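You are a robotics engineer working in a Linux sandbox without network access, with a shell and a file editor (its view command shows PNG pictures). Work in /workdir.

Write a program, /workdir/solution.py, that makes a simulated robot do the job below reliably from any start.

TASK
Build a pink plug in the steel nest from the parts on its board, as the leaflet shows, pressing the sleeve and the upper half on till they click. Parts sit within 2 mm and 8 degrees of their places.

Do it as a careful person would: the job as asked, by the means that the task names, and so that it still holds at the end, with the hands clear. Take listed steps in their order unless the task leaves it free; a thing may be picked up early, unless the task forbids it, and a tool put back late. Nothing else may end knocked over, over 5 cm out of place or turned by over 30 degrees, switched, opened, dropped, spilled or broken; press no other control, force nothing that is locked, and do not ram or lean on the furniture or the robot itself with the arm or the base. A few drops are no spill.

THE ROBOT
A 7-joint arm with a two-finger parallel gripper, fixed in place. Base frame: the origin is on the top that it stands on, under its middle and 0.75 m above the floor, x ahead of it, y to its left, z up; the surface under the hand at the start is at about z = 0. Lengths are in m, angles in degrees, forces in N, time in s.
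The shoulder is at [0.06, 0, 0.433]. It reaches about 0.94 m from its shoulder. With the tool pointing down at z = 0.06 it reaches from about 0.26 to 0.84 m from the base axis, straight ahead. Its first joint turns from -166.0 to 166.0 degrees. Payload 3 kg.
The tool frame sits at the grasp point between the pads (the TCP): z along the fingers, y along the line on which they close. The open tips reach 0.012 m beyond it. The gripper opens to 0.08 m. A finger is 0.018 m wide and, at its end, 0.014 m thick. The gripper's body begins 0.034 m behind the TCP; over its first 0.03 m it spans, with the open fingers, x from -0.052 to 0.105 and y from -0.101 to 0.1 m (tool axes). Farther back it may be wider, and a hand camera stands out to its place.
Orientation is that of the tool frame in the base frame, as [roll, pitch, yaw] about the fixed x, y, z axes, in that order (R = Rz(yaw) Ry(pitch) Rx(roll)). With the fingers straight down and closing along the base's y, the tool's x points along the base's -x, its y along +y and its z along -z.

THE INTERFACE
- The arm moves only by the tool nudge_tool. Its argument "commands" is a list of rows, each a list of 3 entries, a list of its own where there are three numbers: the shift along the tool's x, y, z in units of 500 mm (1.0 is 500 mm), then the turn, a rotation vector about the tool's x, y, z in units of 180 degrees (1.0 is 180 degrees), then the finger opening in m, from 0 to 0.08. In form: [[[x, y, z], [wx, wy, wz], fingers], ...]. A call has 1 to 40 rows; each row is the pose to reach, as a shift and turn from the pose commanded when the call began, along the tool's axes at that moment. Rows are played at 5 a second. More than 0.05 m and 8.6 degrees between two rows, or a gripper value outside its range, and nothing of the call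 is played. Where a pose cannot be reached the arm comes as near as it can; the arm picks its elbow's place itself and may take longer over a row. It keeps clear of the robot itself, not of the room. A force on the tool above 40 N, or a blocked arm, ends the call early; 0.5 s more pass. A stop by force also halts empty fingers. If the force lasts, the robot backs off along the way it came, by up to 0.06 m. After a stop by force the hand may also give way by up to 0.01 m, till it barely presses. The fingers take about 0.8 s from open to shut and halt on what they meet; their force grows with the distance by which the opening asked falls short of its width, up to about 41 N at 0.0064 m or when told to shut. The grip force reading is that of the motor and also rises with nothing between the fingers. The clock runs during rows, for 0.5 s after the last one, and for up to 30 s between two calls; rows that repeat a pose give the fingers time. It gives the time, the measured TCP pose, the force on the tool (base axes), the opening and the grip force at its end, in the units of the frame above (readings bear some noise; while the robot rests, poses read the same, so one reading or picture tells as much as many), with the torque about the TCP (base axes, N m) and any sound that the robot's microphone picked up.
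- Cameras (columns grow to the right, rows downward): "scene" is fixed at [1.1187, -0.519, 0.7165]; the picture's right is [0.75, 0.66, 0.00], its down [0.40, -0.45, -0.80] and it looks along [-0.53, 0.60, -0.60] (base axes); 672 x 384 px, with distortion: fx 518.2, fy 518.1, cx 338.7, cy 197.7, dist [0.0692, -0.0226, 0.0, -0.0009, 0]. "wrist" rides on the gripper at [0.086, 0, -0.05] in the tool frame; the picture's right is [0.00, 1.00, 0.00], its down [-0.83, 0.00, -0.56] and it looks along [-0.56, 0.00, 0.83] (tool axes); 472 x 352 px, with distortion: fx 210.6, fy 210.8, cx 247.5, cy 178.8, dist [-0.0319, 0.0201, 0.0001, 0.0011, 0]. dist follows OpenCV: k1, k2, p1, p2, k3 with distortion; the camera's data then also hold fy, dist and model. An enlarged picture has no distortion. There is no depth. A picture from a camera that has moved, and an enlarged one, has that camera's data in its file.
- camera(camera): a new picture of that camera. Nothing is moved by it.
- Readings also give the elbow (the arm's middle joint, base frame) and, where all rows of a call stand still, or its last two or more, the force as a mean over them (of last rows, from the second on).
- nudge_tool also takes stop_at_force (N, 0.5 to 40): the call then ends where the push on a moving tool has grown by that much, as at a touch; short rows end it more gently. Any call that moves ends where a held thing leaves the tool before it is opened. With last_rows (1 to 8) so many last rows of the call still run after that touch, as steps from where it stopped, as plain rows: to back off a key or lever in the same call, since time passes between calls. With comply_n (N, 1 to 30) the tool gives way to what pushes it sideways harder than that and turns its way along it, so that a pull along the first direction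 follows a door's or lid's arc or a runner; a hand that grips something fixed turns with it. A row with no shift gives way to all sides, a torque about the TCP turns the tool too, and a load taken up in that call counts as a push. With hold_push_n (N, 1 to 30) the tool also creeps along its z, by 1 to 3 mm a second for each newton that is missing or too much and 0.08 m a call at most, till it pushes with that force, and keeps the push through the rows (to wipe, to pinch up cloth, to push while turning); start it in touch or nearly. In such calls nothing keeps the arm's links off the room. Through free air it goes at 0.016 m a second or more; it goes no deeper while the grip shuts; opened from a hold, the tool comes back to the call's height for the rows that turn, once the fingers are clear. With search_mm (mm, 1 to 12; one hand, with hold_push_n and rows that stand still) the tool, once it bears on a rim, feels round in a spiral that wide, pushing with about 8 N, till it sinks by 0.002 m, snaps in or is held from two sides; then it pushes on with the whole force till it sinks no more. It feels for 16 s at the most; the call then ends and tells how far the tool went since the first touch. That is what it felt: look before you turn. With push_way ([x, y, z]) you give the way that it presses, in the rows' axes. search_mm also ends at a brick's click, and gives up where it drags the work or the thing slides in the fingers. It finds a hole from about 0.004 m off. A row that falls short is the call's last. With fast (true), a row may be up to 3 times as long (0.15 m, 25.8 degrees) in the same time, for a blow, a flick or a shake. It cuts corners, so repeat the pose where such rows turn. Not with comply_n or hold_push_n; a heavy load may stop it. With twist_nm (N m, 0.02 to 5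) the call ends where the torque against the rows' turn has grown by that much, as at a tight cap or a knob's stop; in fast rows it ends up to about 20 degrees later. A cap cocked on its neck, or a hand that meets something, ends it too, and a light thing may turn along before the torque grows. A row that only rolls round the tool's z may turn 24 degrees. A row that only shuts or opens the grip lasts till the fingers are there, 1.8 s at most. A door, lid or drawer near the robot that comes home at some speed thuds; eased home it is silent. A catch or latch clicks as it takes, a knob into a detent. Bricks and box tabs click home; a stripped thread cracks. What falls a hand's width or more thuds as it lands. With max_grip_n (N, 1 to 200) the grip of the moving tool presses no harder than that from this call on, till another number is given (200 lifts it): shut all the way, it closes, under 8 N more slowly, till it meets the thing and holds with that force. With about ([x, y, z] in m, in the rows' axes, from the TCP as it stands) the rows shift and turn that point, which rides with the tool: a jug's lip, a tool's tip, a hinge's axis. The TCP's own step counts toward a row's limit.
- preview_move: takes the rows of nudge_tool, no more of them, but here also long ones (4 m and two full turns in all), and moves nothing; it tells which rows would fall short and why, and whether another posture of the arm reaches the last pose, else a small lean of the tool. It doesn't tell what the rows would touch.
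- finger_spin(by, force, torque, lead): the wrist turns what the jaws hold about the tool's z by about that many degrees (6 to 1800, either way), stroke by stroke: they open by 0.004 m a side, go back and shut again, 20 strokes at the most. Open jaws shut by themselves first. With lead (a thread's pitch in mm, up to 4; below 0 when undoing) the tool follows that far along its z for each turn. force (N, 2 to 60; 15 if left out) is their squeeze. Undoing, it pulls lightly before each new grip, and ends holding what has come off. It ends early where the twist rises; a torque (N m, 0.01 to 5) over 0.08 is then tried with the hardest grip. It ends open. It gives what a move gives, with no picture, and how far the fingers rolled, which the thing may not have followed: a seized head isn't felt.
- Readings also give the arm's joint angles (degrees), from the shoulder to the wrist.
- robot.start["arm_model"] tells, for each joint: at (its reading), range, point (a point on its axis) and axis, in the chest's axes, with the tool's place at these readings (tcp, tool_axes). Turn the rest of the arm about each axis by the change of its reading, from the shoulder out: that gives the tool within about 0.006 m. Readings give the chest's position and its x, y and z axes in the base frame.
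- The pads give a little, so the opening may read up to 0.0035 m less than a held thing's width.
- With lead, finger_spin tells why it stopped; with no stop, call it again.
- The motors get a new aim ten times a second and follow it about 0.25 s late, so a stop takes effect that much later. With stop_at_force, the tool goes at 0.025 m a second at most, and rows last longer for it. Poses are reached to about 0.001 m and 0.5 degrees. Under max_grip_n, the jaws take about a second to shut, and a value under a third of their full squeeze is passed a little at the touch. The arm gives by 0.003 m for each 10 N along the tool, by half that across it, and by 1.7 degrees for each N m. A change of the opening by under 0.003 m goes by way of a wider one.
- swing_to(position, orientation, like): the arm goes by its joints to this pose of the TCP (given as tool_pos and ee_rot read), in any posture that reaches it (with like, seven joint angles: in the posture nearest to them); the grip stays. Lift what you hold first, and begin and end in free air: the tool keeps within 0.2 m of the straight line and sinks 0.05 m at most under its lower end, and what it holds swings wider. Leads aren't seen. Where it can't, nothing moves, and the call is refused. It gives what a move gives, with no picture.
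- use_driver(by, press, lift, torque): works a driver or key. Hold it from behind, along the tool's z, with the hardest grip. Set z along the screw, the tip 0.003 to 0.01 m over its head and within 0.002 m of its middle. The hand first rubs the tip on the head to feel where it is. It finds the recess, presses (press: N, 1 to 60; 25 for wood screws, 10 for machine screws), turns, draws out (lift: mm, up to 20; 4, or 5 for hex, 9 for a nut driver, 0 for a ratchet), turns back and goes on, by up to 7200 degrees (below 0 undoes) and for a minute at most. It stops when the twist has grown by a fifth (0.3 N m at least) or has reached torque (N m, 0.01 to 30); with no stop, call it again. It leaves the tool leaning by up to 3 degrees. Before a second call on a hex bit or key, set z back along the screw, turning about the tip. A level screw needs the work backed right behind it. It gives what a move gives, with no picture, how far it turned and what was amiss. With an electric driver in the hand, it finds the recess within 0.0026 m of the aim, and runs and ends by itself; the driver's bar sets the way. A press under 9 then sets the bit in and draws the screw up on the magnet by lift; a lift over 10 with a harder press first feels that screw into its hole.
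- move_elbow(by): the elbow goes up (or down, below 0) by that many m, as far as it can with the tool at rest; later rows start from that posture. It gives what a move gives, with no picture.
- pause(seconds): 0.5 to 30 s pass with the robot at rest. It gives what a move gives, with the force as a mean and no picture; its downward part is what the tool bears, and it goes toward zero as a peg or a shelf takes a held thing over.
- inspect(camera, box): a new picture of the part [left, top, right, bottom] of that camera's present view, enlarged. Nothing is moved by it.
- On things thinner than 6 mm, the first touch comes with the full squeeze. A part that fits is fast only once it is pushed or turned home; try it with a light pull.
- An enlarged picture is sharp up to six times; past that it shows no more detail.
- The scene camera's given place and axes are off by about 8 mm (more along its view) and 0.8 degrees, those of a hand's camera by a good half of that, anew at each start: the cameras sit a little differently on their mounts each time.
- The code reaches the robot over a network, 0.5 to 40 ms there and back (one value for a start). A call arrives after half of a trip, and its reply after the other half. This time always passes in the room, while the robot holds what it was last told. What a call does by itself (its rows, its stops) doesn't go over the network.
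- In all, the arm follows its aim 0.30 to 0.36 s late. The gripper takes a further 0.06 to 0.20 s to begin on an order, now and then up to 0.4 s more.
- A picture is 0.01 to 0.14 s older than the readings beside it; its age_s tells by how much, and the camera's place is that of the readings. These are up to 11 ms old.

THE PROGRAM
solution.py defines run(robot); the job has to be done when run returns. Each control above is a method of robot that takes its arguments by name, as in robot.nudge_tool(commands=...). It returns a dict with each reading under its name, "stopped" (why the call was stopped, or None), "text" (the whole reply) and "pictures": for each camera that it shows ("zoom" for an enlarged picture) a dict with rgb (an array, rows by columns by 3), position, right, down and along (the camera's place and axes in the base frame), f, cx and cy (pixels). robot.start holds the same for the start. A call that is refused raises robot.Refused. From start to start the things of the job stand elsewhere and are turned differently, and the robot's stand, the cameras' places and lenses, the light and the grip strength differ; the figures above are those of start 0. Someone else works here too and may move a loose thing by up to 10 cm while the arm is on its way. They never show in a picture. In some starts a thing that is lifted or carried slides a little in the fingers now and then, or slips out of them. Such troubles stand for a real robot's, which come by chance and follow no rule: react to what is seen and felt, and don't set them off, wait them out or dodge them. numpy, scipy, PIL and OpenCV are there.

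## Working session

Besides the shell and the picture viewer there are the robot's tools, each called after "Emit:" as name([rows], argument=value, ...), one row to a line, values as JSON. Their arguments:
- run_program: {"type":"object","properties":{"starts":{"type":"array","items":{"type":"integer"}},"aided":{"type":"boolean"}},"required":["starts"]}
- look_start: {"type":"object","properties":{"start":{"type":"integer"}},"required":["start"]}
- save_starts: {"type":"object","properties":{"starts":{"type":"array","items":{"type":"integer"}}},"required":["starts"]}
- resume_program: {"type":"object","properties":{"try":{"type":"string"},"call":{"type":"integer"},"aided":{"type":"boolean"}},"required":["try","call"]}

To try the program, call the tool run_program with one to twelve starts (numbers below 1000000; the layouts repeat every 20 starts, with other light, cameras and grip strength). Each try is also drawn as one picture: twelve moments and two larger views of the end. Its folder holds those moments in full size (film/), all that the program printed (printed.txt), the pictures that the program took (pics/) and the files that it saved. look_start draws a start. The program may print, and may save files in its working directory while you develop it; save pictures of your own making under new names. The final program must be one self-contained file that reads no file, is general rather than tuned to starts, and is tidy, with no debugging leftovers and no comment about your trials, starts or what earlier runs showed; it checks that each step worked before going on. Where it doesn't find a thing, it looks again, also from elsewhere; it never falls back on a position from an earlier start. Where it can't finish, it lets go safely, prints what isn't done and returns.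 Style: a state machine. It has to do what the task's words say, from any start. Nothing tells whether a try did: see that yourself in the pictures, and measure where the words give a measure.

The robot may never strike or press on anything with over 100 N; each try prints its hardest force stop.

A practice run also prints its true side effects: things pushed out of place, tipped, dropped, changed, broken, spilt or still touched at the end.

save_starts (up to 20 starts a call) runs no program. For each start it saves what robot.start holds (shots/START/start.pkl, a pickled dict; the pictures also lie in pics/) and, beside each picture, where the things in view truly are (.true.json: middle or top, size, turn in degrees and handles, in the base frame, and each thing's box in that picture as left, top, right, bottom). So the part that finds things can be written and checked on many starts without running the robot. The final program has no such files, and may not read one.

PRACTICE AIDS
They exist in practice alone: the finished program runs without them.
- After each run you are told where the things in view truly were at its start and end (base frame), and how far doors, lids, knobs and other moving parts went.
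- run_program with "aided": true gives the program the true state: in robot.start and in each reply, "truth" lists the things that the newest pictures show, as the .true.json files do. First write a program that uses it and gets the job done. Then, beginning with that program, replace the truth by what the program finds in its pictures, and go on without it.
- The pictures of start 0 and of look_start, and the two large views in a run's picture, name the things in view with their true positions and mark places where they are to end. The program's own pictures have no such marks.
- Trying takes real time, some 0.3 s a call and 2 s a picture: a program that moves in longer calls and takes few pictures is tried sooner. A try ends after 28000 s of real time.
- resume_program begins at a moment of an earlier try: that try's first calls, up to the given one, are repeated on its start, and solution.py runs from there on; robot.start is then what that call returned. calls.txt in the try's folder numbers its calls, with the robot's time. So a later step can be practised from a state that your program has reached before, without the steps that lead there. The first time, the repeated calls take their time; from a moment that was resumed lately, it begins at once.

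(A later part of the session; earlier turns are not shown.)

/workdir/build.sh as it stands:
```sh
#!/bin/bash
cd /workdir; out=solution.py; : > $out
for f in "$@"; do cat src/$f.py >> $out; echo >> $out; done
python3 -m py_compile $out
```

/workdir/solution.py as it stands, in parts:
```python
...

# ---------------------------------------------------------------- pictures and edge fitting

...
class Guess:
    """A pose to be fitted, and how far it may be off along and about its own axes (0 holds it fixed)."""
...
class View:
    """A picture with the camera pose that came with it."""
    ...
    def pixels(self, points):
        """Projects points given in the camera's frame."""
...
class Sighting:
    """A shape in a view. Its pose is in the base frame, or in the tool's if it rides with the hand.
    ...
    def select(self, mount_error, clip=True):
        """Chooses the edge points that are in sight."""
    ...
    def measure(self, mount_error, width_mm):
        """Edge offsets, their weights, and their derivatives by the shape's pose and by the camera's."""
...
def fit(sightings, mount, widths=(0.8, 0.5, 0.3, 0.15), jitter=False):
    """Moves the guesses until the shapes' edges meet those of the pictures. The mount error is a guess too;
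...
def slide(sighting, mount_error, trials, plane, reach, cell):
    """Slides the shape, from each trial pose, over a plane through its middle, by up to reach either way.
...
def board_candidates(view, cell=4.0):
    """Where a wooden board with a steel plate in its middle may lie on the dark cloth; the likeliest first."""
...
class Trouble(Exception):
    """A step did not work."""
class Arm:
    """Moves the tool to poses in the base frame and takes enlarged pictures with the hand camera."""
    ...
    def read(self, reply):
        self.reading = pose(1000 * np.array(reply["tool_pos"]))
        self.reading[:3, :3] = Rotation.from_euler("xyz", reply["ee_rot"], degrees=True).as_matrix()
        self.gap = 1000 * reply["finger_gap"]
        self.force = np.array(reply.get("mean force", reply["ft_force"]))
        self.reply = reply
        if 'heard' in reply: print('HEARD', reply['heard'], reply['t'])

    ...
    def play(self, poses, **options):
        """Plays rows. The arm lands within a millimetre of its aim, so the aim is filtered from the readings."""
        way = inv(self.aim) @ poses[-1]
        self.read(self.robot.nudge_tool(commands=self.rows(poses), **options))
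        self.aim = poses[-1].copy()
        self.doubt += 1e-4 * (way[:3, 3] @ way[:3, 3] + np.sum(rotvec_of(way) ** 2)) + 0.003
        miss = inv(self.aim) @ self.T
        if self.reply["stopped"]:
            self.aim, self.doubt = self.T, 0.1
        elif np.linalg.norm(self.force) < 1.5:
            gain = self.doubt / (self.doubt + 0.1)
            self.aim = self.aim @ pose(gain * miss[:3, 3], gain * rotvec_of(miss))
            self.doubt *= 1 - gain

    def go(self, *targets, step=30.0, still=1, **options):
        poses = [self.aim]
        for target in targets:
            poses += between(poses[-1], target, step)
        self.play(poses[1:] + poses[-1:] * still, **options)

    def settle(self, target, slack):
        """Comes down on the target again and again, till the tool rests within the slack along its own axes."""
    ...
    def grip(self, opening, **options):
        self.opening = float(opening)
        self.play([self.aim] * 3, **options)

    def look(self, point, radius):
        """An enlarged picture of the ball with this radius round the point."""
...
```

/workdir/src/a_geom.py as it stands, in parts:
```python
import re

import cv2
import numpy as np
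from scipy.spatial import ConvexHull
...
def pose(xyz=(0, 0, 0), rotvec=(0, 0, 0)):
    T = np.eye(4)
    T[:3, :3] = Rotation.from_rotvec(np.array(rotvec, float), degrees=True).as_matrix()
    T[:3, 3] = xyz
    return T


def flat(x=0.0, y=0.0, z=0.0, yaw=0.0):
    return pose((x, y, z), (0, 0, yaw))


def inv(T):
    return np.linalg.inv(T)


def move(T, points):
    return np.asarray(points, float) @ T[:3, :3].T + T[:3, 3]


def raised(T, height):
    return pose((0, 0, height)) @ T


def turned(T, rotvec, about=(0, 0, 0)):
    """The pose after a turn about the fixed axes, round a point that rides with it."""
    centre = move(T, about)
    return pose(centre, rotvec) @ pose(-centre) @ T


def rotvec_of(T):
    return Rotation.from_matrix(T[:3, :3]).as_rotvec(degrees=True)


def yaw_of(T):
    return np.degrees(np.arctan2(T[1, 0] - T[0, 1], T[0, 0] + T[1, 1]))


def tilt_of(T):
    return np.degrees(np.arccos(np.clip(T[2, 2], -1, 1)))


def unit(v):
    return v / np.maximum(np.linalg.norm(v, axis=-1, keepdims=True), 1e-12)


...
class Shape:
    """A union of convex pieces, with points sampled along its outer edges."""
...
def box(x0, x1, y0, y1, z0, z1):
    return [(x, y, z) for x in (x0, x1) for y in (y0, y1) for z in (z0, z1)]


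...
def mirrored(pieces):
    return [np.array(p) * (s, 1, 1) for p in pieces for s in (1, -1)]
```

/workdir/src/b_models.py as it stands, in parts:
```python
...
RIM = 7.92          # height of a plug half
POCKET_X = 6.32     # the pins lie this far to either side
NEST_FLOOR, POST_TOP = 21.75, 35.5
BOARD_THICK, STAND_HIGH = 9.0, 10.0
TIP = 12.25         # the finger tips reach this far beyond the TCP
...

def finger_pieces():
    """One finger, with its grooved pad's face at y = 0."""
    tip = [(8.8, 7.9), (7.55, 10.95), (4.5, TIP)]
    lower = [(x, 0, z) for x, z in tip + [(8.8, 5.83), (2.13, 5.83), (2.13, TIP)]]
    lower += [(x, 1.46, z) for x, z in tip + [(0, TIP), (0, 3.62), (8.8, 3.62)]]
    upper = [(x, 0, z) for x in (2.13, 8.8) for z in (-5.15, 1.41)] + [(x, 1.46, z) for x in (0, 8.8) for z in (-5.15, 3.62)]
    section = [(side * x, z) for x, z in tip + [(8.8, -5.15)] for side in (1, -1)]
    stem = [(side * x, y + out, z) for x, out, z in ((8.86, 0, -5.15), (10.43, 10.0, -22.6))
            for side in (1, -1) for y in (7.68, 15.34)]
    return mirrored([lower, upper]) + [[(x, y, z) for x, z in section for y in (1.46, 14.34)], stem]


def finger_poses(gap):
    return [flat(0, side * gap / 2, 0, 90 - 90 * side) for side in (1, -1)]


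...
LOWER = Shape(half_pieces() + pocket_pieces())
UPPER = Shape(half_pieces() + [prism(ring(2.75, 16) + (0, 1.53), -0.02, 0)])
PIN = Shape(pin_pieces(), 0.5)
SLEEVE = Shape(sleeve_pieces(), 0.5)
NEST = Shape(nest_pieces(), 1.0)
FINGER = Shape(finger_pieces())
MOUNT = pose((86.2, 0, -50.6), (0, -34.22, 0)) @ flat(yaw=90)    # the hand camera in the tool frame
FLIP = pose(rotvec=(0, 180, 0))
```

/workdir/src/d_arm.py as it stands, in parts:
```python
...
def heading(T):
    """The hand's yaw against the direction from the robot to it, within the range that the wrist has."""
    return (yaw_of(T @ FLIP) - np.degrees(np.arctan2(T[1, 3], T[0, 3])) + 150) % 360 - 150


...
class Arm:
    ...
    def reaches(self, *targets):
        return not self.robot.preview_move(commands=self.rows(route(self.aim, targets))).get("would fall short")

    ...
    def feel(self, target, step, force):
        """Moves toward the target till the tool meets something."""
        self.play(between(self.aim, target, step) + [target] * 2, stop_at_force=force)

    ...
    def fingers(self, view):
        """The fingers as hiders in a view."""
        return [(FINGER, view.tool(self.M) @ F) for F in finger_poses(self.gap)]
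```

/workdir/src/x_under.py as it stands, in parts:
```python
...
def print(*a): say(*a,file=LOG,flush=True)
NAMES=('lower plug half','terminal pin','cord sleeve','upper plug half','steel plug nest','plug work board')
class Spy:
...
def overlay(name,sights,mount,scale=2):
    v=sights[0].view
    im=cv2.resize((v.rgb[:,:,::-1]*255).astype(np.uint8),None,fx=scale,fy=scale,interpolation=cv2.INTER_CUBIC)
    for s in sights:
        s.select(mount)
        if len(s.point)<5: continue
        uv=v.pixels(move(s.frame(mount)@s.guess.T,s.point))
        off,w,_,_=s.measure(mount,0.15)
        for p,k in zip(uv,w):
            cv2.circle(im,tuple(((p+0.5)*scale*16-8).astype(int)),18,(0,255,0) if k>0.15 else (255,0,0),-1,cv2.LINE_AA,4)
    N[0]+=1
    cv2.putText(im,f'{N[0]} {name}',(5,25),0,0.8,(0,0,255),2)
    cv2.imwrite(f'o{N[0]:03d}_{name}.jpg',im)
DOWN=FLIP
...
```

```bash
cd /workdir && python3 - <<'EOF'
p='/workdir/src/b_models.py'; s=open(p).read()
s=s.replace('''def finger_pieces():''','''def board_pieces():
    """The board with the nest's cleats and the parts' stands, in the nest's frame."""
    cleats = [box(52, 62, side * 20, side * 52, 0, 13) for side in (1, -1)]
    cleats += [box(30, 62, side * 42, side * 52, 0, 13) for side in (1, -1)]
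    pins = [box(x - 3.5, x + 3.5, y0, y1, 0, top) for x in (96, 138)
            for y0, y1, top in ((-49.7, -40.7, STAND_HIGH), (-33, -25, 12.6))]
    return mirrored(cleats) + pins + [box(-160, 160, -75, 75, -BOARD_THICK, 0), box(108, 122, 22, 46, 0, 12),
                                      box(-123, -107, -44, -9, 0, STAND_HIGH), box(-127, -103, 19, 58, 0, STAND_HIGH)]


def finger_pieces():''')
s=s.replace("FINGER = Shape","BOARD = Shape(board_pieces(), 2.0)\nFINGER = Shape")
open(p,'w').write(s)
p='/workdir/src/a_geom.py'; s=open(p).read()
s=s.replace("import re\n","import re\nfrom collections import namedtuple\nfrom itertools import product\n",1)
s=s.replace('''def rotvec_of(T):''','''def upended(x, z, origin):
    """The pose with these x and z axes."""
    T = pose(origin)
    T[:3, :3] = np.c_[x, np.cross(z, x), z]
    return T


def rotvec_of(T):'''.replace("upended","framed"))
open(p,'w').write(s)
EOF
cat > src/e_plan.py <<'EOF'
# ---------------------------------------------------------------- the parts and how to take hold of them

# The part's axis that the fingers close along, the point between them, the width there,
# and how far the tips reach beyond that point.
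Hold = namedtuple("Hold", "axis centre width bite")
Grasp = namedtuple("Grasp", "cost tool hold opening direct")

HALF_HOLDS = (Hold(0, (0, 4, RIM / 2), 27.3, 2.45), Hold(1, (0, 0, RIM / 2), 42.7, 2.45))
PIN_HOLDS = (Hold(1, (0, 0.2, 5.82), 29.0, 1.3), Hold(0, (0, -10.3, 3.3), 5.8, 1.8), Hold(2, (0, -10.3, 4.8), 9.6, 1.4))
SLEEVE_HOLDS = (Hold(1, (0, 0, 0), 23.0, -1.8), Hold(0, (0, 0, 0), 9.8, 2.5))
PIN_DROOP = pose(rotvec=(-7, 0, 0))


def rolled(*angles):
    return [pose(rotvec=(0, angle, 0)) for angle in angles]


class Part:
    """A part of the plug. Only its first hold leaves room to put it in; the others serve to lay it right.
    Its home is given in the nest's frame and its seat in the lower half's."""

    def __init__(self, name, shape, holds, grip, home, seat, lift, slack, rests, twins=(np.eye(4),), clicks=False):
        self.name, self.shape, self.holds, self.grip, self.home, self.seat = name, shape, holds, grip, home, seat
        self.lift, self.slack = lift, slack     # how high over the seat, and how closely, it is lined up
        self.rests, self.twins = rests, twins   # the ways in which it can lie, and the turns that leave it the same
        self.clicks = clicks
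        self.T = self.held = self.hold = None
        self.at_home, self.seated = True, False

    def righted(self, T, up):
        """Of the poses that are the same as T, the one whose z points most nearly that way."""
        return max((T @ twin for twin in self.twins), key=lambda P: P[:3, 2] @ up)


def kit():
    """The parts in the leaflet's order."""
    pin_rests = [PIN_DROOP] + [PIN_DROOP @ roll for roll in rolled(90, -90)] + rolled(180)
    pins = [Part(f"{which} pin", PIN, PIN_HOLDS, 15, flat(x, -34.9, STAND_HIGH), flat(side * POCKET_X, 22.2, 2.1),
                 lift, (0.17, 0.4, 0.7), pin_rests)
            for which, x, side, lift in (("first", 96, 1, 5), ("second", 138, -1, 6))]
    return [Part("lower half", LOWER, HALF_HOLDS, 20, flat(-115, -26.4, STAND_HIGH), np.eye(4),
                 17, (0.4, 0.4, 1.0), rolled(0, 180)),
            *pins,
            Part("sleeve", SLEEVE, SLEEVE_HOLDS, 15, flat(115, 34.2, 14.75), flat(0, -28.8, RIM),
                 7, (0.4, 0.25, 0.7), rolled(0), rolled(0, 90, 180, 270), clicks=True),
            Part("upper half", UPPER, HALF_HOLDS, 20, flat(-115, 38.4, STAND_HIGH + RIM) @ FLIP,
                 flat(0, 0, 2 * RIM) @ FLIP, 8, (0.3, 0.3, 0.7), rolled(180, 0), clicks=True)]


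def grid(xs, ys, zs):
    return np.array(list(product(xs, ys, zs)), float)


FINGER_POINTS = np.vstack([FINGER.point[::3], grid(np.linspace(-4.5, 4.5, 6), np.linspace(0, 14.3, 9), [TIP])])
BODY_POINTS = np.vstack([grid(np.linspace(-52, 105, 42), np.linspace(-101, 100, 52), [-34]),
                         grid([-52, 105], np.linspace(-101, 100, 26), np.linspace(-200, -40, 17))])
FAR_END = 195.0     # the leaflet stands beyond the board's far end; no part of the hand goes farther than this


def hand_points(*gaps):
    return np.vstack([BODY_POINTS] + [move(F, FINGER_POINTS) for gap in gaps for F in finger_poses(gap)])


class Relief:
    """How high things stand on each spot of the board and round it."""

    CELL, HALF = 0.5, 360

    def __init__(self, board, things, margin):
        self.board, self.frame = board, inv(board)
        self.height = np.full((int(2 * self.HALF / self.CELL) + 1,) * 2, -BOARD_THICK, np.float32)
        pieces = [move(self.frame @ T, piece) for shape, T in things for piece in shape.pieces]
        for piece in sorted(pieces, key=lambda p: p[:, 2].max()):
            cv2.fillConvexPoly(self.height, cv2.convexHull(self.cells(piece)), float(piece[:, 2].max()))
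        size = 2 * int(margin / self.CELL) + 1
        self.height = cv2.dilate(self.height, np.ones((size, size), np.uint8))

    def cells(self, points):
        return np.round((np.clip(points[:, :2], -self.HALF, self.HALF) + self.HALF) / self.CELL).astype(np.int32)

    def gaps(self, T, points):
        """How far each point of something with this pose could go down."""
        points = move(self.frame @ T, points)
        cols, rows = self.cells(points).T
        return points[:, 2] - self.height[rows, cols]

    def overhang(self, tool):
        return move(self.frame @ tool, BODY_POINTS)[:, 0].max() - FAR_END

    def allows(self, tool):
        return self.overhang(tool) < 0 and -135 < heading(tool) < 195


def bite_of(held, hold):
    """How far the finger tips reach beyond the less well covered of the hold's two ends."""
    ends = move(held, np.array(hold.centre) + np.outer((1, -1), np.eye(3)[hold.axis]) * hold.width / 2)
    return np.min(np.interp(np.abs(ends[:, 0]), (4.5, 7.55, 8.8), (TIP, 10.95, 0)) - ends[:, 2])


def stand_off(part, held, seat, relief):
    """How high over its seat the held part is when the fingers come to rest on something."""
    width = part.holds[0].width
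    return max(0.0, -relief.gaps(seat @ inv(held), hand_points(width, width + 6)).min())


def insertable(part, held, seat, relief):
    """Tells whether the part can be put on its seat as it is held."""
    hold, tool = part.holds[0], seat @ inv(held)
    return (abs(held[1, hold.axis]) > 0.995 and tilt_of(tool @ FLIP) < 20 and relief.allows(tool)
            and bite_of(held, hold) > hold.bite - 1.5
            and stand_off(part, held, seat, relief) < (2.3 if part.shape is PIN else 0.01))


def hand_frames(part, T, hold):
    """Frames of the hand at the hold's centre, and what each costs for leaning or for closing askew."""
    axis, centre = T[:3, hold.axis], move(T, hold.centre)
    slope = np.degrees(np.arcsin(min(1, abs(axis[2]))))
    if slope > 45:
        return
    for side, share in product((1, -1), (1, 0.6, 0) if slope > 2 else (1,)):
        y = unit(side * axis * (1, 1, share))
        z = unit(y[2] * y - (0, 0, 1))
        level = framed(np.cross(y, z), z, centre)
        down = (inv(level) @ T @ inv(part.home))[:3, 2] * -1
        own = np.degrees(np.arctan2(down[0], down[2]))
        for lean in {-20, -10, 0, 10, 20, 30, 40, float(np.clip(own, -20, 40))}:
            yield level @ rolled(lean)[0], abs(lean) / 20 + abs(lean - own) / 8 + slope * (1 - share) / 4


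def grasps(part, T, seat, wide, tight):
    """The ways to take the part from where it lies, the best first."""
    found = []
    for rank, hold in enumerate(part.holds):
        hands = {spare: hand_points(hold.width, hold.width + spare) for spare in (10, 5)}
        for frame, cost in hand_frames(part, T, hold):
            if not wide.allows(frame):
                continue
            cost += abs(heading(frame) - 20) / 100 + rank
            for shift, spare in product((0, 4, -4), hands):
                extra = abs(shift) / 3 + (10 - spare) / 3
                tool = frame @ flat(shift, 0, hold.bite - TIP)
                if (rank == 0 and not shift and insertable(part, inv(tool) @ T, seat, tight)
                        and wide.gaps(tool, hands[spare]).min() > 0.8):
                    found.append(Grasp(cost + extra, tool, hold, hold.width + spare, True))
                tool = frame @ flat(shift, 0, 3.5 - TIP)
                room = wide.gaps(tool, hands[spare]).min()
                bite = bite_of(inv(raised(tool, max(0, -room))) @ T, hold)
                if bite > 0.2:
                    tool = raised(tool, max(0, np.clip(bite - 1.5, -0.7, 0.9) - room))
                    found.append(Grasp(20 + cost + extra - min(bite, 3), tool, hold, hold.width + spare, False))
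    return sorted(found, key=lambda g: g.cost)


def places(part, stands, wide):
    """Poses of the hand in which the held part may be let go, with the part's pose after that; the best first."""
    rest = part.rests[0]
    rest = flat(z=-move(rest, part.shape.corners)[:, 2].min()) @ rest
    apron = np.vstack([part.shape.point[::8] + shift for shift in grid((-4, 4), (-4, 4), [0])])
    apron = move(rest, apron) * (1, 1, 0)
    spots = [(0.0, wide.board @ stand, False) for stand in stands]
    for x, y, yaw in product(range(-140, 141, 10), range(-50, 51, 10), (0, 90, 180, 270)):
        spot = wide.board @ flat(x, y, 0, yaw)
        if np.abs(wide.gaps(spot, apron)).max() < 0.5:
            spots.append((5 + abs(x) / 50 + (yaw != 0), spot @ rest, True))
    hand = hand_points(part.hold.width, part.hold.width + 6)
    found = []
    for cost, P, may_lean in spots:
        lean = rotvec_of(P @ inv(part.held) @ FLIP @ flat(yaw=-yaw_of(P @ inv(part.held) @ FLIP)))
        angle = np.linalg.norm(lean)
        for left in {0.0, min(angle, 10), min(angle, 20), angle} if may_lean and angle > 20 else {0.0}:
            leaning = turned(P, -left * unit(lean), part.shape.middle)
            if may_lean:
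                leaning = raised(leaning, -wide.gaps(leaning, part.shape.corners).min())
            tool = leaning @ inv(part.held)
            if angle - left < 62 and wide.allows(tool):
                drop = max(0.0, 0.8 - wide.gaps(tool, hand).min())
                if drop < (40 if may_lean else 1.5):
                    found.append((cost + drop + (left / 2 if left <= 20 else 60), raised(tool, drop), P))
    return sorted(found, key=lambda f: f[0])
EOF
cat > src/f_job.py <<'EOF'
# ---------------------------------------------------------------- the job, as a state machine

LOWER_SEAT = flat(0, -1.52, NEST_FLOOR)
TRAVEL = 42.0       # the hand and its load travel at least this high over the board
SEEN = 0.55         # the share of its edges that a thing must show
LEVEL, LOOSE = (2, 2, 0.5, 0.2, 0.2, 3), (2, 2, 2, 5, 5, 5)
MAX_TROUBLES, MAX_GRASPS = 12, 12      # for each part


class Job:
    """Each state is a method that returns the name of the next state."""

    def __init__(self, robot):
        self.robot, self.arm = robot, Arm(robot)
        self.parts = kit()
        self.lower, self.part = self.parts[0], self.parts[0]
        self.nest = self.seat_seen = None
        self.troubles = self.grasps = 0

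    # ------------------------------------------------------------ what is known

    def things(self, *but):
        """The shapes that stand on the table, with their poses."""
        parts = [(p.shape, p.T) for p in self.parts if p.held is None and p not in but]
        return [(BOARD, self.nest), (NEST, self.nest)] + parts

    def relief(self, margin):
        return Relief(self.nest, self.things(self.part), margin)

    def seat(self, part):
        return (self.nest @ LOWER_SEAT if part is self.lower else self.lower.T) @ part.seat

    def base(self, part):
        """The shape that the part is lined up with, and its pose."""
        return (NEST, self.nest) if part.holds is HALF_HOLDS else (LOWER, self.lower.T)

    def hiders(self, view, shape, T):
        near = [(s, P) for s, P in self.things(self.part)
                if s is BOARD or (np.linalg.norm((P - T)[:2, 3]) < 75 and not (s is shape and np.allclose(P, T, atol=3)))]
        if self.part.held is not None:
            near.append((self.part.shape, view.tool(self.arm.M) @ self.part.held))
        return near + self.arm.fingers(view)

    # ------------------------------------------------------------ seeing

    def see(self, view, shape, T, slack, reach=0.0, more_hiders=()):
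        """The pose of a thing that lies within reach of T, and its support."""
        M = self.arm.M
        sighting = Sighting(view, shape, Guess(T, slack), hiders=self.hiders(view, shape, T) + list(more_hiders))
        if reach:
            trials = [turned(T, (0, 0, yaw), shape.middle) for yaw in range(-9, 10, 3)]
            for _, best in slide(sighting, M, trials, pose(move(T, shape.middle)), reach, 0.4)[:1]:
                sighting.guess = Guess(best, slack)
        fit([sighting], Guess(M))
        return sighting.guess.T, sighting.support(M)

    def see_held(self, view):
        """Measures anew how the part sits in the fingers, in which it may have slid."""
        arm, part = self.arm, self.part
        self.check_grip()
        hiders = arm.fingers(view) + [(s, T) for s, T in self.things() if s is NEST]
        sightings = [Sighting(view, part.shape, Guess(part.held, (0.7, 0.7, 0.7, 2, 2, 2)), True, hiders)]
        middle = move(part.held, part.shape.middle)
        sight = unit(MOUNT[:3, 3] - middle)
        trials = [turned(part.held, (0, lean, 0), part.shape.middle) for lean in range(-24, 25, 6)]
        plane = framed(np.cross((0, 1, 0), sight), sight, middle)
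        for _, T in slide(sightings[0], arm.M, trials, plane, 7, 0.3)[:2]:
            sightings.append(Sighting(view, part.shape, Guess(T, (3, 3, 3, 5, 5, 5)), True, hiders))
        for sighting in sightings:
            fit([sighting], Guess(arm.M))
        supports = [s.support(arm.M) + 0.05 * (s is sightings[0]) for s in sightings]
        if max(supports) < SEEN:
            raise Trouble("it is not seen between the fingers")
        part.held = part.righted(sightings[np.argmax(supports)].guess.T, part.home[2, 2] * np.array([0, 0, -1]))

    def check_grip(self):
        if abs(self.arm.gap - self.part.hold.width) > 3:
            raise Trouble("the fingers do not hold it")

    # ------------------------------------------------------------ moving

    def over(self, tool):
        """The pose straight above, at the height for travel."""
        points = hand_points(self.arm.opening)
        if self.part.held is not None:
            points = np.vstack([points, move(self.part.held, self.part.shape.corners)])
        return raised(tool, max(0.0, TRAVEL - move(inv(self.nest) @ tool, points)[:, 2].min()))

    def way_over(self, tool):
        return self.over(self.arm.aim), self.over(tool)

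    def rise(self):
        arm = self.arm
        arm.go(raised(arm.aim, 8), step=4)
        arm.go(self.over(arm.aim))

    def let_go(self):
        self.part.T = self.arm.T @ self.part.held
        self.arm.grip(self.part.hold.width + 6)
        self.part.held = None
        self.rise()

    def press(self, limit, depth):
        """Presses down in steps, till it clicks or the force has reached the limit."""
        arm, clicked = self.arm, self.arm.clicked
        for _ in range(depth):
            if arm.clicked > clicked or arm.force[2] > limit:
                break
            arm.play([raised(arm.aim, -1)] * 3)

    def choose_grasp(self):
        part, seat = self.part, self.seat(self.part)
        out_of_reach = []
        for grasp in grasps(part, part.T, seat, self.relief(1.0), self.relief(0.5)):
            if any(np.linalg.norm(rotvec_of(inv(other) @ grasp.tool)) < 6 for other in out_of_reach):
                continue
            way = [*self.way_over(grasp.tool), raised(grasp.tool, -3)]
            if grasp.direct:
                last = seat @ inv(part.T) @ grasp.tool
                way += [self.over(grasp.tool), self.over(last), last]
            if self.arm.reaches(*way):
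                return grasp
            out_of_reach.append(grasp.tool)
        raise Trouble("the hand cannot get at it")

    # ------------------------------------------------------------ states

    def survey(self):
        """Finds the board in the scene picture, and the nest on it with the hand camera."""
        arm = self.arm
        arm.go(raised(arm.aim, max(0, 305 - arm.aim[2, 3])), soft=False)
        scene = View(self.robot.camera(camera="scene")["pictures"]["scene"])
        for _, board in board_candidates(scene)[:3]:
            board = board @ flat(yaw=180 * (not -90 < heading(board @ FLIP) < 90))
            if not arm.reaches(board @ flat(z=296) @ FLIP):
                continue
            arm.go(board @ flat(z=296) @ FLIP, soft=False)
            for reach, yaws in ((50, range(-8, 9, 2)), (130, range(-45, 46, 3))):
                sighting = Sighting(arm.look(board[:3, 3], 50 + reach), NEST, Guess(board))
                trials = [board @ flat(yaw=yaw + half) for yaw in yaws for half in (0, 180)]
                for _, T in slide(sighting, arm.M, trials, board @ flat(z=14), reach, 0.5 + reach / 100)[:1]:
                    sighting = Sighting(arm.look(T[:3, 3], 80), NEST, Guess(T, (5, 5, 3, 0.2, 0.2, 3)))
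                    fit([sighting], Guess(arm.M), (2, 1, 0.5))
                    if sighting.support(arm.M) > SEEN:
                        return self.found_nest(sighting.guess.T)
        raise Trouble("the nest is not seen")

    def found_nest(self, T):
        old, self.nest = self.nest, T
        for part in self.parts:
            part.T = T @ (part.home if old is None else inv(old) @ part.T)
        return "calibrate"

    def calibrate(self):
        """Finds out how the hand camera sits, from its pictures of the fingers and of the nest from three sides."""
        arm = self.arm
        nest, sightings = Guess(self.nest, (5, 5, 3, 0.2, 0.2, 3)), []
        if self.part.held is None:
            arm.opening = 30.0
        for yaw in (0, -90, 90):
            tool = nest.T @ flat(0, 0, 80, yaw) @ flat(20) @ FLIP
            if yaw and not arm.reaches(tool):
                continue
            arm.go(tool, soft=bool(yaw))
            if not sightings:
                pair = Shape([move(F, piece) for F in finger_poses(arm.gap) for piece in FINGER.pieces])
                sightings.append(Sighting(arm.look(arm.T[:3, 3], 28), pair, Guess(np.eye(4)), True))
                sight = unit(MOUNT[:3, 3] - pair.middle)
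                plane = framed(np.cross((0, 1, 0), sight), sight, pair.middle)
                _, shift = slide(sightings[0], arm.M, [np.eye(4)], plane, 14, 0.3)[0]
                arm.mount.T = inv(MOUNT) @ inv(shift) @ MOUNT @ arm.M
                fit(sightings, arm.mount, (1.2, 0.8, 0.5, 0.3, 0.15))
            view = arm.look(move(nest.T, (0, 0, 25)), 40)
            rough = Sighting(view, NEST, Guess(nest.T), hiders=arm.fingers(view))
            trials = [nest.T @ flat(yaw=turn) for turn in (-1.5, 0, 1.5)]
            rough.guess = Guess(slide(rough, arm.M, trials, nest.T @ flat(z=25), 12, 0.5)[0][1], (2, 2, 2, 0.3, 0.3, 1))
            fit([rough], Guess(arm.M), (1, 0.5, 0.3))
            camera = view.given @ arm.M
            view.jitter.T = inv(camera) @ nest.T @ inv(rough.guess.T) @ camera
            sightings.append(Sighting(view, NEST, nest, hiders=rough.hiders))
            nest.prior = nest.T.copy()
            fit(sightings, arm.mount, (0.5, 0.3, 0.15), jitter=True)
        if min(s.support(arm.M) for s in sightings[1:]) < SEEN:
            raise Trouble("the nest is not where it was seen")
        self.found_nest(nest.T)
        return "approach" if self.part.held is None else "carry"

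    def approach(self):
        """Goes over the part and looks whether it is there."""
        arm, part = self.arm, self.part
        grasp = self.choose_grasp()
        arm.opening = grasp.opening
        arm.go(*self.way_over(grasp.tool))
        view = arm.look(move(part.T, part.shape.middle), 32)
        T, support = self.see(view, part.shape, part.T, LEVEL if part.at_home else LOOSE, 8)
        if support < SEEN:
            return "search"
        part.T = T
        return "grasp"

    def search(self):
        raise Trouble("it is not found")

    def grasp(self):
        arm, part = self.arm, self.part
        self.grasps += 1
        if self.grasps > MAX_GRASPS:
            return "give_up"
        grasp = self.choose_grasp()
        held = inv(grasp.tool) @ part.T
        arm.opening = grasp.opening
        arm.go(*self.way_over(grasp.tool))
        arm.go(raised(grasp.tool, 10), step=10)
        view = arm.look(move(part.T, part.shape.middle), 26)
        T, support = self.see(view, part.shape, part.T, LEVEL if part.at_home else (1, 1, 1, 2, 2, 2))
        if support > SEEN:
            part.T = T
        tool = part.T @ inv(held)
        arm.go(raised(tool, 9), step=4)
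        arm.feel(tool, 1.0, 3)
        if (arm.T - tool)[2, 3] > 2.5:
            raise Trouble("a finger met something")
        if grasp.direct:
            arm.settle(tool, (0.7, 0.7, 0.35))
        arm.grip(0, max_grip_n=part.grip)
        part.held, part.hold, part.at_home = inv(arm.T) @ part.T, grasp.hold, False
        part.held[1, 3] -= move(part.held, grasp.hold.centre)[1]
        self.check_grip()
        self.rise()
        return "carry"

    def carry(self):
        """Takes the part over its seat, if it is held so that it can go in."""
        arm, part = self.arm, self.part
        self.see_held(arm.look(move(arm.T @ part.held, part.shape.middle), 26))
        seat = self.seat(part)
        tool = seat @ inv(part.held)
        if not (insertable(part, part.held, seat, self.relief(0.5)) and arm.reaches(*self.way_over(tool), tool)):
            return "set_down"
        arm.go(*self.way_over(tool))
        self.check_grip()
        shape, place = self.base(part)
        found, support = self.see(arm.look(move(place, (0, 0, shape.corners[:, 2].max())), 40), shape, place, LEVEL, 5)
        if support < 0.45:
            raise Trouble("its seat is not seen")
        self.seat_seen = found @ inv(place) @ seat
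        return "align"

    def set_down(self):
        """Lays the part on its stand or on the board, so that it can be taken anew."""
        arm, part = self.arm, self.part
        wide, tight, seat = self.relief(1.0), self.relief(0.5), self.seat(part)
        stands = [other.home for other in self.parts if other.shape is part.shape and not other.at_home]
        verdicts = {}
        for _, tool, P in places(part, stands, wide)[:400]:
            if P.tobytes() not in verdicts:
                direct = [g.tool for g in grasps(part, P, seat, wide, tight) if g.direct and g.cost < 3]
                verdicts[P.tobytes()] = any(arm.reaches(*self.way_over(g), raised(g, -3)) for g in direct[:2])
            if verdicts[P.tobytes()] and arm.reaches(*self.way_over(tool), tool):
                arm.go(*self.way_over(tool))
                self.check_grip()
                arm.go(raised(tool, 8), step=10)
                arm.feel(raised(tool, -0.7), 0.6, 3)
                self.let_go()
                part.T = P
                return "approach"
        raise Trouble("there is no place to lay it")

    def align(self):
        """Lines the part up over its seat, by pictures that show both."""
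        arm, part = self.arm, self.part
        shape, place = self.base(part)
        seat_on_base = inv(place) @ self.seat(part)
        arm.go(raised(self.seat_seen, part.lift) @ inv(part.held), step=6)
        for attempt in range(5):
            view = arm.look(move(arm.T @ part.held, part.shape.middle) - (0, 0, part.lift / 2), 26 + part.lift / 3)
            self.see_held(view)
            found, support = self.see(view, shape, self.seat_seen @ inv(seat_on_base), (1, 1, 0.2, 0, 0, 1))
            if support < 0.45:
                raise Trouble("its seat is not seen")
            self.seat_seen = found @ seat_on_base
            step = inv(view.tool(arm.M)) @ raised(self.seat_seen, part.lift) @ inv(part.held)
            if (np.abs(step[:3, 3]) < part.slack).all() and np.linalg.norm(rotvec_of(step)) < 0.8:
                break
            arm.settle(arm.T @ step, part.slack)
        return "insert"

    def insert(self):
        arm, part = self.arm, self.part
        room = stand_off(part, part.held, self.seat_seen, self.relief(0.0))
        arm.clicked = False
        arm.feel(raised(arm.aim, -part.lift - 1.5), 0.6, 3)
        self.check_grip()
        if part.shape is SLEEVE and not arm.clicked:
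            self.press(15, 8)
        height = (arm.T @ part.held - self.seat_seen)[2, 3]
        if not arm.clicked and (part.shape is SLEEVE or height > room + (2.0 if part.clicks else 1.2)):
            raise Trouble("it does not go in")
        self.let_go()
        return "close" if part.shape is UPPER else "check"

    def close(self):
        """Presses the upper half home with the shut fingers."""
        arm = self.arm
        arm.grip(0)
        top = self.seat_seen[:3, 3]
        tool = raised(pose(top - arm.aim[:3, 3]) @ arm.aim, TIP)
        arm.go(raised(tool, 4), step=10)
        arm.feel(raised(tool, -1), 0.6, 4)
        self.press(10 if arm.clicked else 28, 14)
        self.rise()
        arm.grip(36)
        return "check"

    def check(self):
        """Looks whether the part sits in its place."""
        arm, part = self.arm, self.part
        shape, place = self.base(part)
        seat, still = self.seat(part), (1, 1, 0.3, 0.3, 0.3, 2)
        view = arm.look(move(seat, part.shape.middle), 32)
        found, _ = self.see(view, shape, place, still, 3, [(part.shape, seat)])
        expected = found @ inv(place) @ seat
        T, support = self.see(view, part.shape, expected, still, 2)
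        miss = inv(expected) @ T
        part.T = seat @ miss
        if (support < SEEN or np.linalg.norm(miss[:3, 3]) > 1.4 or np.linalg.norm(rotvec_of(miss)) > 4
                or (part.clicks and not arm.clicked)):
            raise Trouble("it does not sit in its place")
        part.seated = True
        if part is self.parts[-1]:
            return "leave"
        self.part = self.parts[self.parts.index(part) + 1]
        self.troubles = self.grasps = 0
        return "approach"

    def recover(self):
        """Rises clear after a step that failed, and goes on from what the fingers hold."""
        arm, part = self.arm, self.part
        self.troubles += 1
        if self.troubles > MAX_TROUBLES:
            return "give_up"
        if self.nest is None:
            return "survey"
        if part.held is not None and abs(arm.gap - part.hold.width) > 3:
            part.T, part.held = pose(((part.T + arm.T) / 2)[:3, 3]), None
            arm.opening = arm.gap + 10
        self.rise()
        return "search" if part.held is None else "carry"

    def give_up(self):
        print("Not in place:", ", ".join(part.name for part in self.parts if not part.seated))
        return "leave"

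    def leave(self):
        self.arm.go(raised(self.arm.aim, 80), soft=False)
        return None


def run(robot):
    job = Job(robot)
    state = "survey"
    while state:
        try:
            state = getattr(job, state)()
        except (Trouble, robot.Refused) as trouble:
            print(f"{job.part.name}, {state}: {trouble}")
            state = None if state in ("give_up", "leave") else "recover"
EOF
cat > src/z_debug.py <<'EOF'
# ---- development harness (not part of the final program)
import pickle, builtins, time, traceback
LOG=open('log.txt','w')
def log(*a): builtins.print(*a,file=LOG,flush=True)
def print(*a): log('!!',*a); builtins.print(*a)
np.set_printoptions(suppress=True,linewidth=200)
def show(T): return np.round(np.r_[T[:3,3],rotvec_of(T)],2)
NAMES=('lower plug half','terminal pin','cord sleeve','upper plug half','steel plug nest','plug work board')
NAME={id(LOWER):'low',id(UPPER):'up',id(PIN):'pin',id(SLEEVE):'slv',id(NEST):'nest'}
class Spy:
    def __init__(s,r): s.r=r; s.start=r.start; s.Refused=r.Refused; s.n=0; s.known={}; s.t=0; s.last=r.start
    def __getattr__(s,name):
        def f(**k):
            rep=getattr(s.r,name)(**k); s.n+=1; s.t=rep.get('t',s.t); s.truth=rep.get('truth',getattr(s,'truth',None))
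            if name=='nudge_tool':
                s.last=rep
                if rep.get('stopped') or rep.get('heard') or np.linalg.norm(rep['ft_force'])>2.6:
                    log('      call',s.n,s.t,'F',rep.get('mean force',rep['ft_force']),'z',rep['tool_pos'][2],'gap',rep['finger_gap'],rep.get('heard'),(rep.get('stopped') or '')[:60])
            if name=='preview_move' and rep.get('would fall short'): log('      preview',str(rep['would fall short'])[:110])
            return rep
        return f
N=[0]
def overlay(name,s,mount,scale=1.5):
    v=s.view
    im=cv2.resize((v.rgb[:,:,::-1]*255).astype(np.uint8),None,fx=scale,fy=scale,interpolation=cv2.INTER_CUBIC)
    s.select(mount)
    if len(s.point)>=5:
        uv=v.pixels(move(s.frame(mount)@s.guess.T,s.point)); off,w,_,_=s.measure(mount,0.15)
        for p,k in zip(uv,w): cv2.circle(im,tuple(((p+0.5)*scale*16-8).astype(int)),14,(0,255,0) if k>0.15 else (255,0,0),-1,cv2.LINE_AA,4)
    N[0]+=1; cv2.putText(im,f'{N[0]} {name}',(5,25),0,0.8,(0,0,255),2); cv2.imwrite(f'o{N[0]:03d}_{name}.jpg',im); return N[0]
JOB=[None]
def wrap(cls,name,after=None,before=None):
    f=getattr(cls,name)
    def g(s,*a,**k):
        if before: before(s,*a,**k)
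        r=f(s,*a,**k)
        if after: after(s,r,*a,**k)
        return r
    setattr(cls,name,g)
def after_see(j,r,view,shape,T,*a,**k):
    n=overlay(NAME[id(shape)],Sighting(view,shape,Guess(r[0]),hiders=j.hiders(view,shape,T)),j.arm.M)
    log('    see',n,NAME[id(shape)],show(inv(j.nest)@r[0]),round(r[1],2))
def after_held(j,r,view):
    s=Sighting(view,j.part.shape,Guess(j.part.held),True,j.arm.fingers(view)); n=overlay('held',s,j.arm.M)
    log('    held',n,show(inv(j._h)@j.part.held),round(s.support(j.arm.M),2),'bite',round(bite_of(j.part.held,j.part.hold),2),'gap',round(j.arm.gap,1),
        'vs seat',show(inv(j.seat_seen)@view.tool(j.arm.M)@j.part.held) if j.state=='align' else '')
wrap(Job,'see',after_see)
wrap(Job,'see_held',after_held,lambda j,v:setattr(j,'_h',j.part.held.copy()))
wrap(Job,'choose_grasp',lambda j,g:log('    grasp',round(g.cost,1),'axis',g.hold.axis,'direct',g.direct,'open',g.opening,show(inv(j.nest)@g.tool@FLIP)))
wrap(Job,'let_go',None,lambda j:log('    let go at',show(inv(j.nest)@j.arm.T@j.part.held),'vs seat',None if j.seat_seen is None else show(inv(j.seat_seen)@j.arm.T@j.part.held),j.arm.force,j.arm.clicked))
wrap(Arm,'settle',lambda a,r,T,sl:log('    settle',a.robot.n-a._n,(inv(T)@a.T)[:3,3].round(2)),lambda a,*x:setattr(a,'_n',a.robot.n))
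wrap(Job,'calibrate',lambda j,r:log('    mount',show(j.arm.M),'nest',show(j.nest)))
def before_state(name):
    def f(j):
        j.state=name; JOB[0]=j
        log(f'{name} [{j.part.name}] call {j.robot.n} t {j.robot.t} cpu {time.process_time():.0f}')
    return f
for _n in 'survey calibrate approach search grasp carry set_down align insert close check recover give_up leave'.split():
    wrap(Job,_n,None,before_state(_n))
_run=run
EXTRA=[]
def run(robot):
    _run(Spy(robot))
    for f in EXTRA: f(JOB[0])
EOF
cat > src/x_board.py <<'EOF'
def board_pics(j):
    a=j.arm; out=[]
    a.opening=80
    for name,p,r in (('low',(-115,-26,5),32),('up',(-115,38,5),32),('pin',(96,-35,5),22),('slv',(115,34,5),22),('c1',(52,42,5),35),('c2',(-52,-42,5),35),('all',(-85,0,0),95),('all2',(85,0,0),95)):
        for k,(yaw,back) in enumerate(((0,76),(0,0),(90,0))):
            if yaw and p[0]>60: q=(60,p[1]-10,0)
            else: q=p
            G=j.nest@flat(q[0],q[1],110 if r>50 else 70,yaw)@flat(back*(r<50))@FLIP
            if yaw==0 and (inv(j.nest)@G)[0,3]>135: G=j.nest@flat(135,q[1],70)@FLIP
            a.go(G); v=a.look(move(j.nest,p),r)
            out.append((name,k,(v.rgb*255).astype(np.uint8),inv(j.nest)@v.camera(a.M),v.focal,v.centre))
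    pickle.dump(out,open('board.pkl','wb'))
EXTRA.append(board_pics)
EOF
./build.sh a_geom b_models c_fit d_arm e_plan f_job z_debug x_board && python3 - <<'EOF'
import time
exec(open('/workdir/solution.py').read().split('# ---- development')[0])
np.set_printoptions(suppress=True,linewidth=200)
def show(T): return np.round(np.r_[T[:3,3],rotvec_of(T)],2)
nest=flat(460,70,9)
parts=kit()
for p in parts: p.T=nest@p.home
for p in parts:
    t=time.time()
    things=[(BOARD,nest),(NEST,nest)]+[(q.shape,q.T) for q in parts if q is not p]
    w,ti=Relief(nest,things,1.0),Relief(nest,things,0.5)
    seat=nest@LOWER_SEAT@p.seat
    t1=time.time()
    gs=grasps(p,p.T,seat,w,ti)
    print(p.name,len(gs),round(t1-t,2),round(time.time()-t1,2))
    for g in gs[:3]+[g for g in gs if not g.direct][:2]: print('  ',round(g.cost,1),g.hold.axis,g.direct,g.opening,show(inv(nest)@g.tool@FLIP), round(stand_off(p,inv(g.tool)@p.T,seat,ti),2))
    g=[g for g in gs if not g.direct][0]; p.held=inv(g.tool)@p.T; p.hold=g.hold
    t=time.time(); pl=places(p,[p.home],w); print('  places',len(pl),round(time.time()-t,2),[(round(c,1),show(inv(nest)@P)) for c,_,P in pl[:3]]); p.held=None
    p.T=seat
EOF
```

```text
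lower half 172 0.01 0.04
   0.6 0 True 37.3 [-115.    -22.4    23.76    0.     -0.     90.  ] 0.0
   1.2 0 True 37.3 [-115.    -22.4    23.76   -0.     -0.    -90.  ] 0.0
   2.3 0 True 32.3 [-115.    -22.4    23.76    0.     -0.     90.  ] 0.0
   17.6 0 False 37.3 [-115.    -22.4    22.71    0.     -0.     90.  ] 0.0
   18.2 0 False 37.3 [-115.    -22.4    22.71   -0.     -0.    -90.  ] 0.0
  places 11 0.06 [(0.0, array([-115. ,  -26.4,   10. ,    0. ,    0. ,    0. ])), (np.float64(7.9), array([-80.,   0.,   0.,  -0.,  -0., -90.])), (np.float64(7.9), array([80.,  0.,  0.,  0.,  0., 90.]))]
first pin 46 0.01 0.01
   0.2 1 True 39.0 [ 96.   -34.7   26.77   0.    -0.     0.  ] 1.32
   1.9 1 True 34.0 [ 96.   -34.7   26.77   0.    -0.     0.  ] 1.32
   2.0 1 True 39.0 [ 97.9 -34.7  26.6   0.   10.    0. ] 2.06
   17.2 1 False 39.0 [ 96.   -34.7   24.57   0.    -0.     0.  ] 3.52
   18.6 1 False 39.0 [ 92.   -34.7   24.57   0.    -0.     0.  ] 3.52
  places 168 0.1 [(0.0, array([ 96. , -34.9,  10. ,   0. ,   0. ,   0. ])), (np.float64(9.0), array([-80.  ,  50.  ,  -0.77,  -7.  ,   0.  ,   0.  ])), (np.float64(9.0), array([80.  , 50.  , -0.77, -7.  ,  0.  ,  0.  ]))]
second pin 20 0.01 0.01
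   0.2 1 True 39.0 [138.   -34.7   26.77   0.    -0.     0.  ] 1.32
   1.9 1 True 34.0 [138.   -34.7   26.77   0.    -0.     0.  ] 1.32
   2.0 1 True 39.0 [136.1 -34.7  26.6   0.  -10.    0. ] 2.06
   17.2 1 False 39.0 [138.   -34.7   24.57   0.    -0.     0.  ] 3.52
   18.6 1 False 39.0 [134.   -34.7   24.57   0.    -0.     0.  ] 3.5
  places 168 0.09 [(0.0, array([138. , -34.9,  10. ,   0. ,   0. ,   0. ])), (np.float64(9.0), array([-80.  ,  50.  ,  -0.77,  -7.  ,   0.  ,   0.  ])), (np.float64(9.0), array([80.  , 50.  , -0.77, -7.  ,  0.  ,  0.  ]))]
sleeve 24 0.01 0.01
   0.3 1 True 33.0 [115.   34.2  28.8   0.   -0.    0. ] 0.0
   2.0 1 True 28.0 [115.   34.2  28.8   0.   -0.    0. ] 0.0
   2.1 1 True 33.0 [112.56  34.2   28.59   0.   -10.     0.  ] 0.0
   17.6 1 False 33.0 [115.    34.2   25.15   0.    -0.     0.  ] 1.87
   18.9 1 False 33.0 [111.    34.2   25.15   0.    -0.     0.  ] 6.38
  places 197 0.11 [(0.0, array([115.  ,  34.2 ,  14.75,   0.  ,   0.  ,   0.  ])), (6.6, array([-80.  , -50.  ,   4.88,   0.  ,   0.  ,   0.  ])), (6.6, array([-80.  , -40.  ,   4.88,   0.  ,   0.  ,   0.  ]))]
upper half 168 0.01 0.04
   0.5 0 True 37.3 [-115.     42.4    23.76    0.     -0.     90.  ] 0.0
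   1.3 0 True 37.3 [-115.     42.4    23.76   -0.     -0.    -90.  ] 0.0
   2.2 0 True 32.3 [-115.     42.4    23.76    0.     -0.     90.  ] 0.0
   17.5 0 False 37.3 [-115.     42.4    22.71    0.     -0.     90.  ] 0.0
   18.3 0 False 37.3 [-115.     42.4    22.71   -0.     -0.    -90.  ] 0.0
  places 12 0.06 [(0.0, array([-115.  ,   38.4 ,   17.92,    0.  ,  180.  ,    0.  ])), (np.float64(7.9), array([ -80.  ,    0.  ,    7.94, -127.28,  127.28,    0.  ])), (np.float64(7.9), array([-80.  ,   0.  ,   7.94, 127.28, 127.28,  -0.  ]))]
```

Emit:
run_program(starts=[0,12])

```text
start 0: the program ran to its end; ended at 325 s after 251 calls; force stops 0; side effects: none; picture: runs/018_start0/film.png
truly, at the start (base frame, m): lower plug half middle [0.345, 0.044, 0.023], turned 0.0 degrees; terminal pin middle [0.556, 0.036, 0.024], turned 0.0 degrees; terminal pin middle [0.598, 0.036, 0.024], turned 0.0 degrees; cord sleeve middle [0.575, 0.105, 0.024], turned 0.0 degrees; upper plug half middle [0.345, 0.109, 0.023], turned 0.0 degrees; steel plug nest middle [0.46, 0.07, 0.027], turned 0.0 degrees; plug work board middle [0.46, 0.07, 0.011], turned 0.0 degrees
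truly, at the end (base frame, m): lower plug half middle [0.46, 0.069, 0.035], turned 0.0 degrees; terminal pin middle [0.466, 0.091, 0.038], turned -1.0 degrees; terminal pin middle [0.454, 0.091, 0.038], turned 0.0 degrees; cord sleeve middle [0.46, 0.039, 0.039], turned 0.0 degrees; upper plug half middle [0.46, 0.069, 0.043], turned 0.0 degrees; steel plug nest middle [0.46, 0.07, 0.027], turned 0.0 degrees; plug work board middle [0.46, 0.07, 0.011], turned 0.0 degrees; stripped lead end middle [0.454, 0.357, 0.003], turned 15.0 degrees; plug pin middle [0.484, 0.386, 0.002], turned -122.0 degrees; plug leaflet middle [0.856, 0.171, 0.133], turned -1.0 degrees; plug pin middle [0.468, 0.396, 0.002], turned 81.0 degrees; socket box middle [0.642, 0.4, 0.019], turned 28.0 degrees; yellow screwdriver middle [0.395, 0.404, 0.008], turned 4.0 degrees; plug cover middle [0.544, 0.449, 0.004], turned 150.0 degrees; pink plug body middle [0.522, 0.472, 0.004], turned -22.0 degrees
truly, parts that move: carton lock tab turns from 0 (shut) to 120 (open) degrees: 165 at the start, 165 to 165 on the way, 165 at the end; wide carton flap turns from 0 (shut) to 120 (open) degrees: 214 at the start, 214 to 214 on the way, 214 at the end
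upper half, close: the arm fell short
upper half, search: it is not found
upper half, search: it is not found
upper half, search: it is not found
upper half, search: it is not found
upper half, search: it is not found
upper half, search: it is not found
upper half, search: it is not found
upper half, search: it is not found
upper half, search: it is not found
upper half, search: it is not found
upper half, search: it is not found
upper half, search: it is not found
Not in place: upper half

start 12: the program ran to its end; ended at 313 s after 257 calls; force stops 0; side effects: none; picture: runs/018_start12/film.png
truly, at the start (base frame, m): lower plug half middle [0.213, 0.275, 0.023], turned 45.0 degrees; terminal pin middle [0.368, 0.418, 0.024], turned 45.0 degrees; terminal pin middle [0.398, 0.448, 0.024], turned 45.0 degrees; cord sleeve middle [0.333, 0.481, 0.024], turned 45.0 degrees; upper plug half middle [0.167, 0.321, 0.023], turned 45.0 degrees; steel plug nest middle [0.276, 0.375, 0.027], turned 45.0 degrees; plug work board middle [0.276, 0.375, 0.011], turned 45.0 degrees; plug pin middle [0.07, 0.615, 0.002], turned -77.0 degrees; plug pin middle [0.051, 0.611, 0.002], turned 126.0 degrees; socket box middle [0.171, 0.737, 0.019], turned 73.0 degrees; plug cover middle [0.067, 0.702, 0.004], turned -165.0 degrees; pink plug body middle [0.036, 0.703, 0.004], turned 23.0 degrees; plug leaflet middle [0.568, 0.651, 0.133], turned 52.0 degrees
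truly, at the end (base frame, m): lower plug half middle [0.277, 0.374, 0.035], turned 45.0 degrees; terminal pin middle [0.265, 0.394, 0.038], turned 46.0 degrees; terminal pin middle [0.256, 0.385, 0.038], turned 45.0 degrees; cord sleeve middle [0.297, 0.353, 0.039], turned 44.0 degrees; upper plug half middle [0.277, 0.374, 0.043], turned 45.0 degrees; steel plug nest middle [0.276, 0.375, 0.027], turned 45.0 degrees; plug work board middle [0.276, 0.375, 0.011], turned 45.0 degrees; stripped lead end middle [0.069, 0.573, 0.003], turned 60.0 degrees; plug leaflet middle [0.568, 0.651, 0.133], turned 52.0 degrees; plug pin middle [0.07, 0.615, 0.002], turned -77.0 degrees; plug pin middle [0.051, 0.611, 0.002], turned 126.0 degrees; socket box middle [0.171, 0.737, 0.019], turned 73.0 degrees; yellow screwdriver middle [-0.007, 0.565, 0.008], turned 49.0 degrees; plug cover middle [0.067, 0.702, 0.004], turned -165.0 degrees; pink plug body middle [0.036, 0.703, 0.004], turned 23.0 degrees
```

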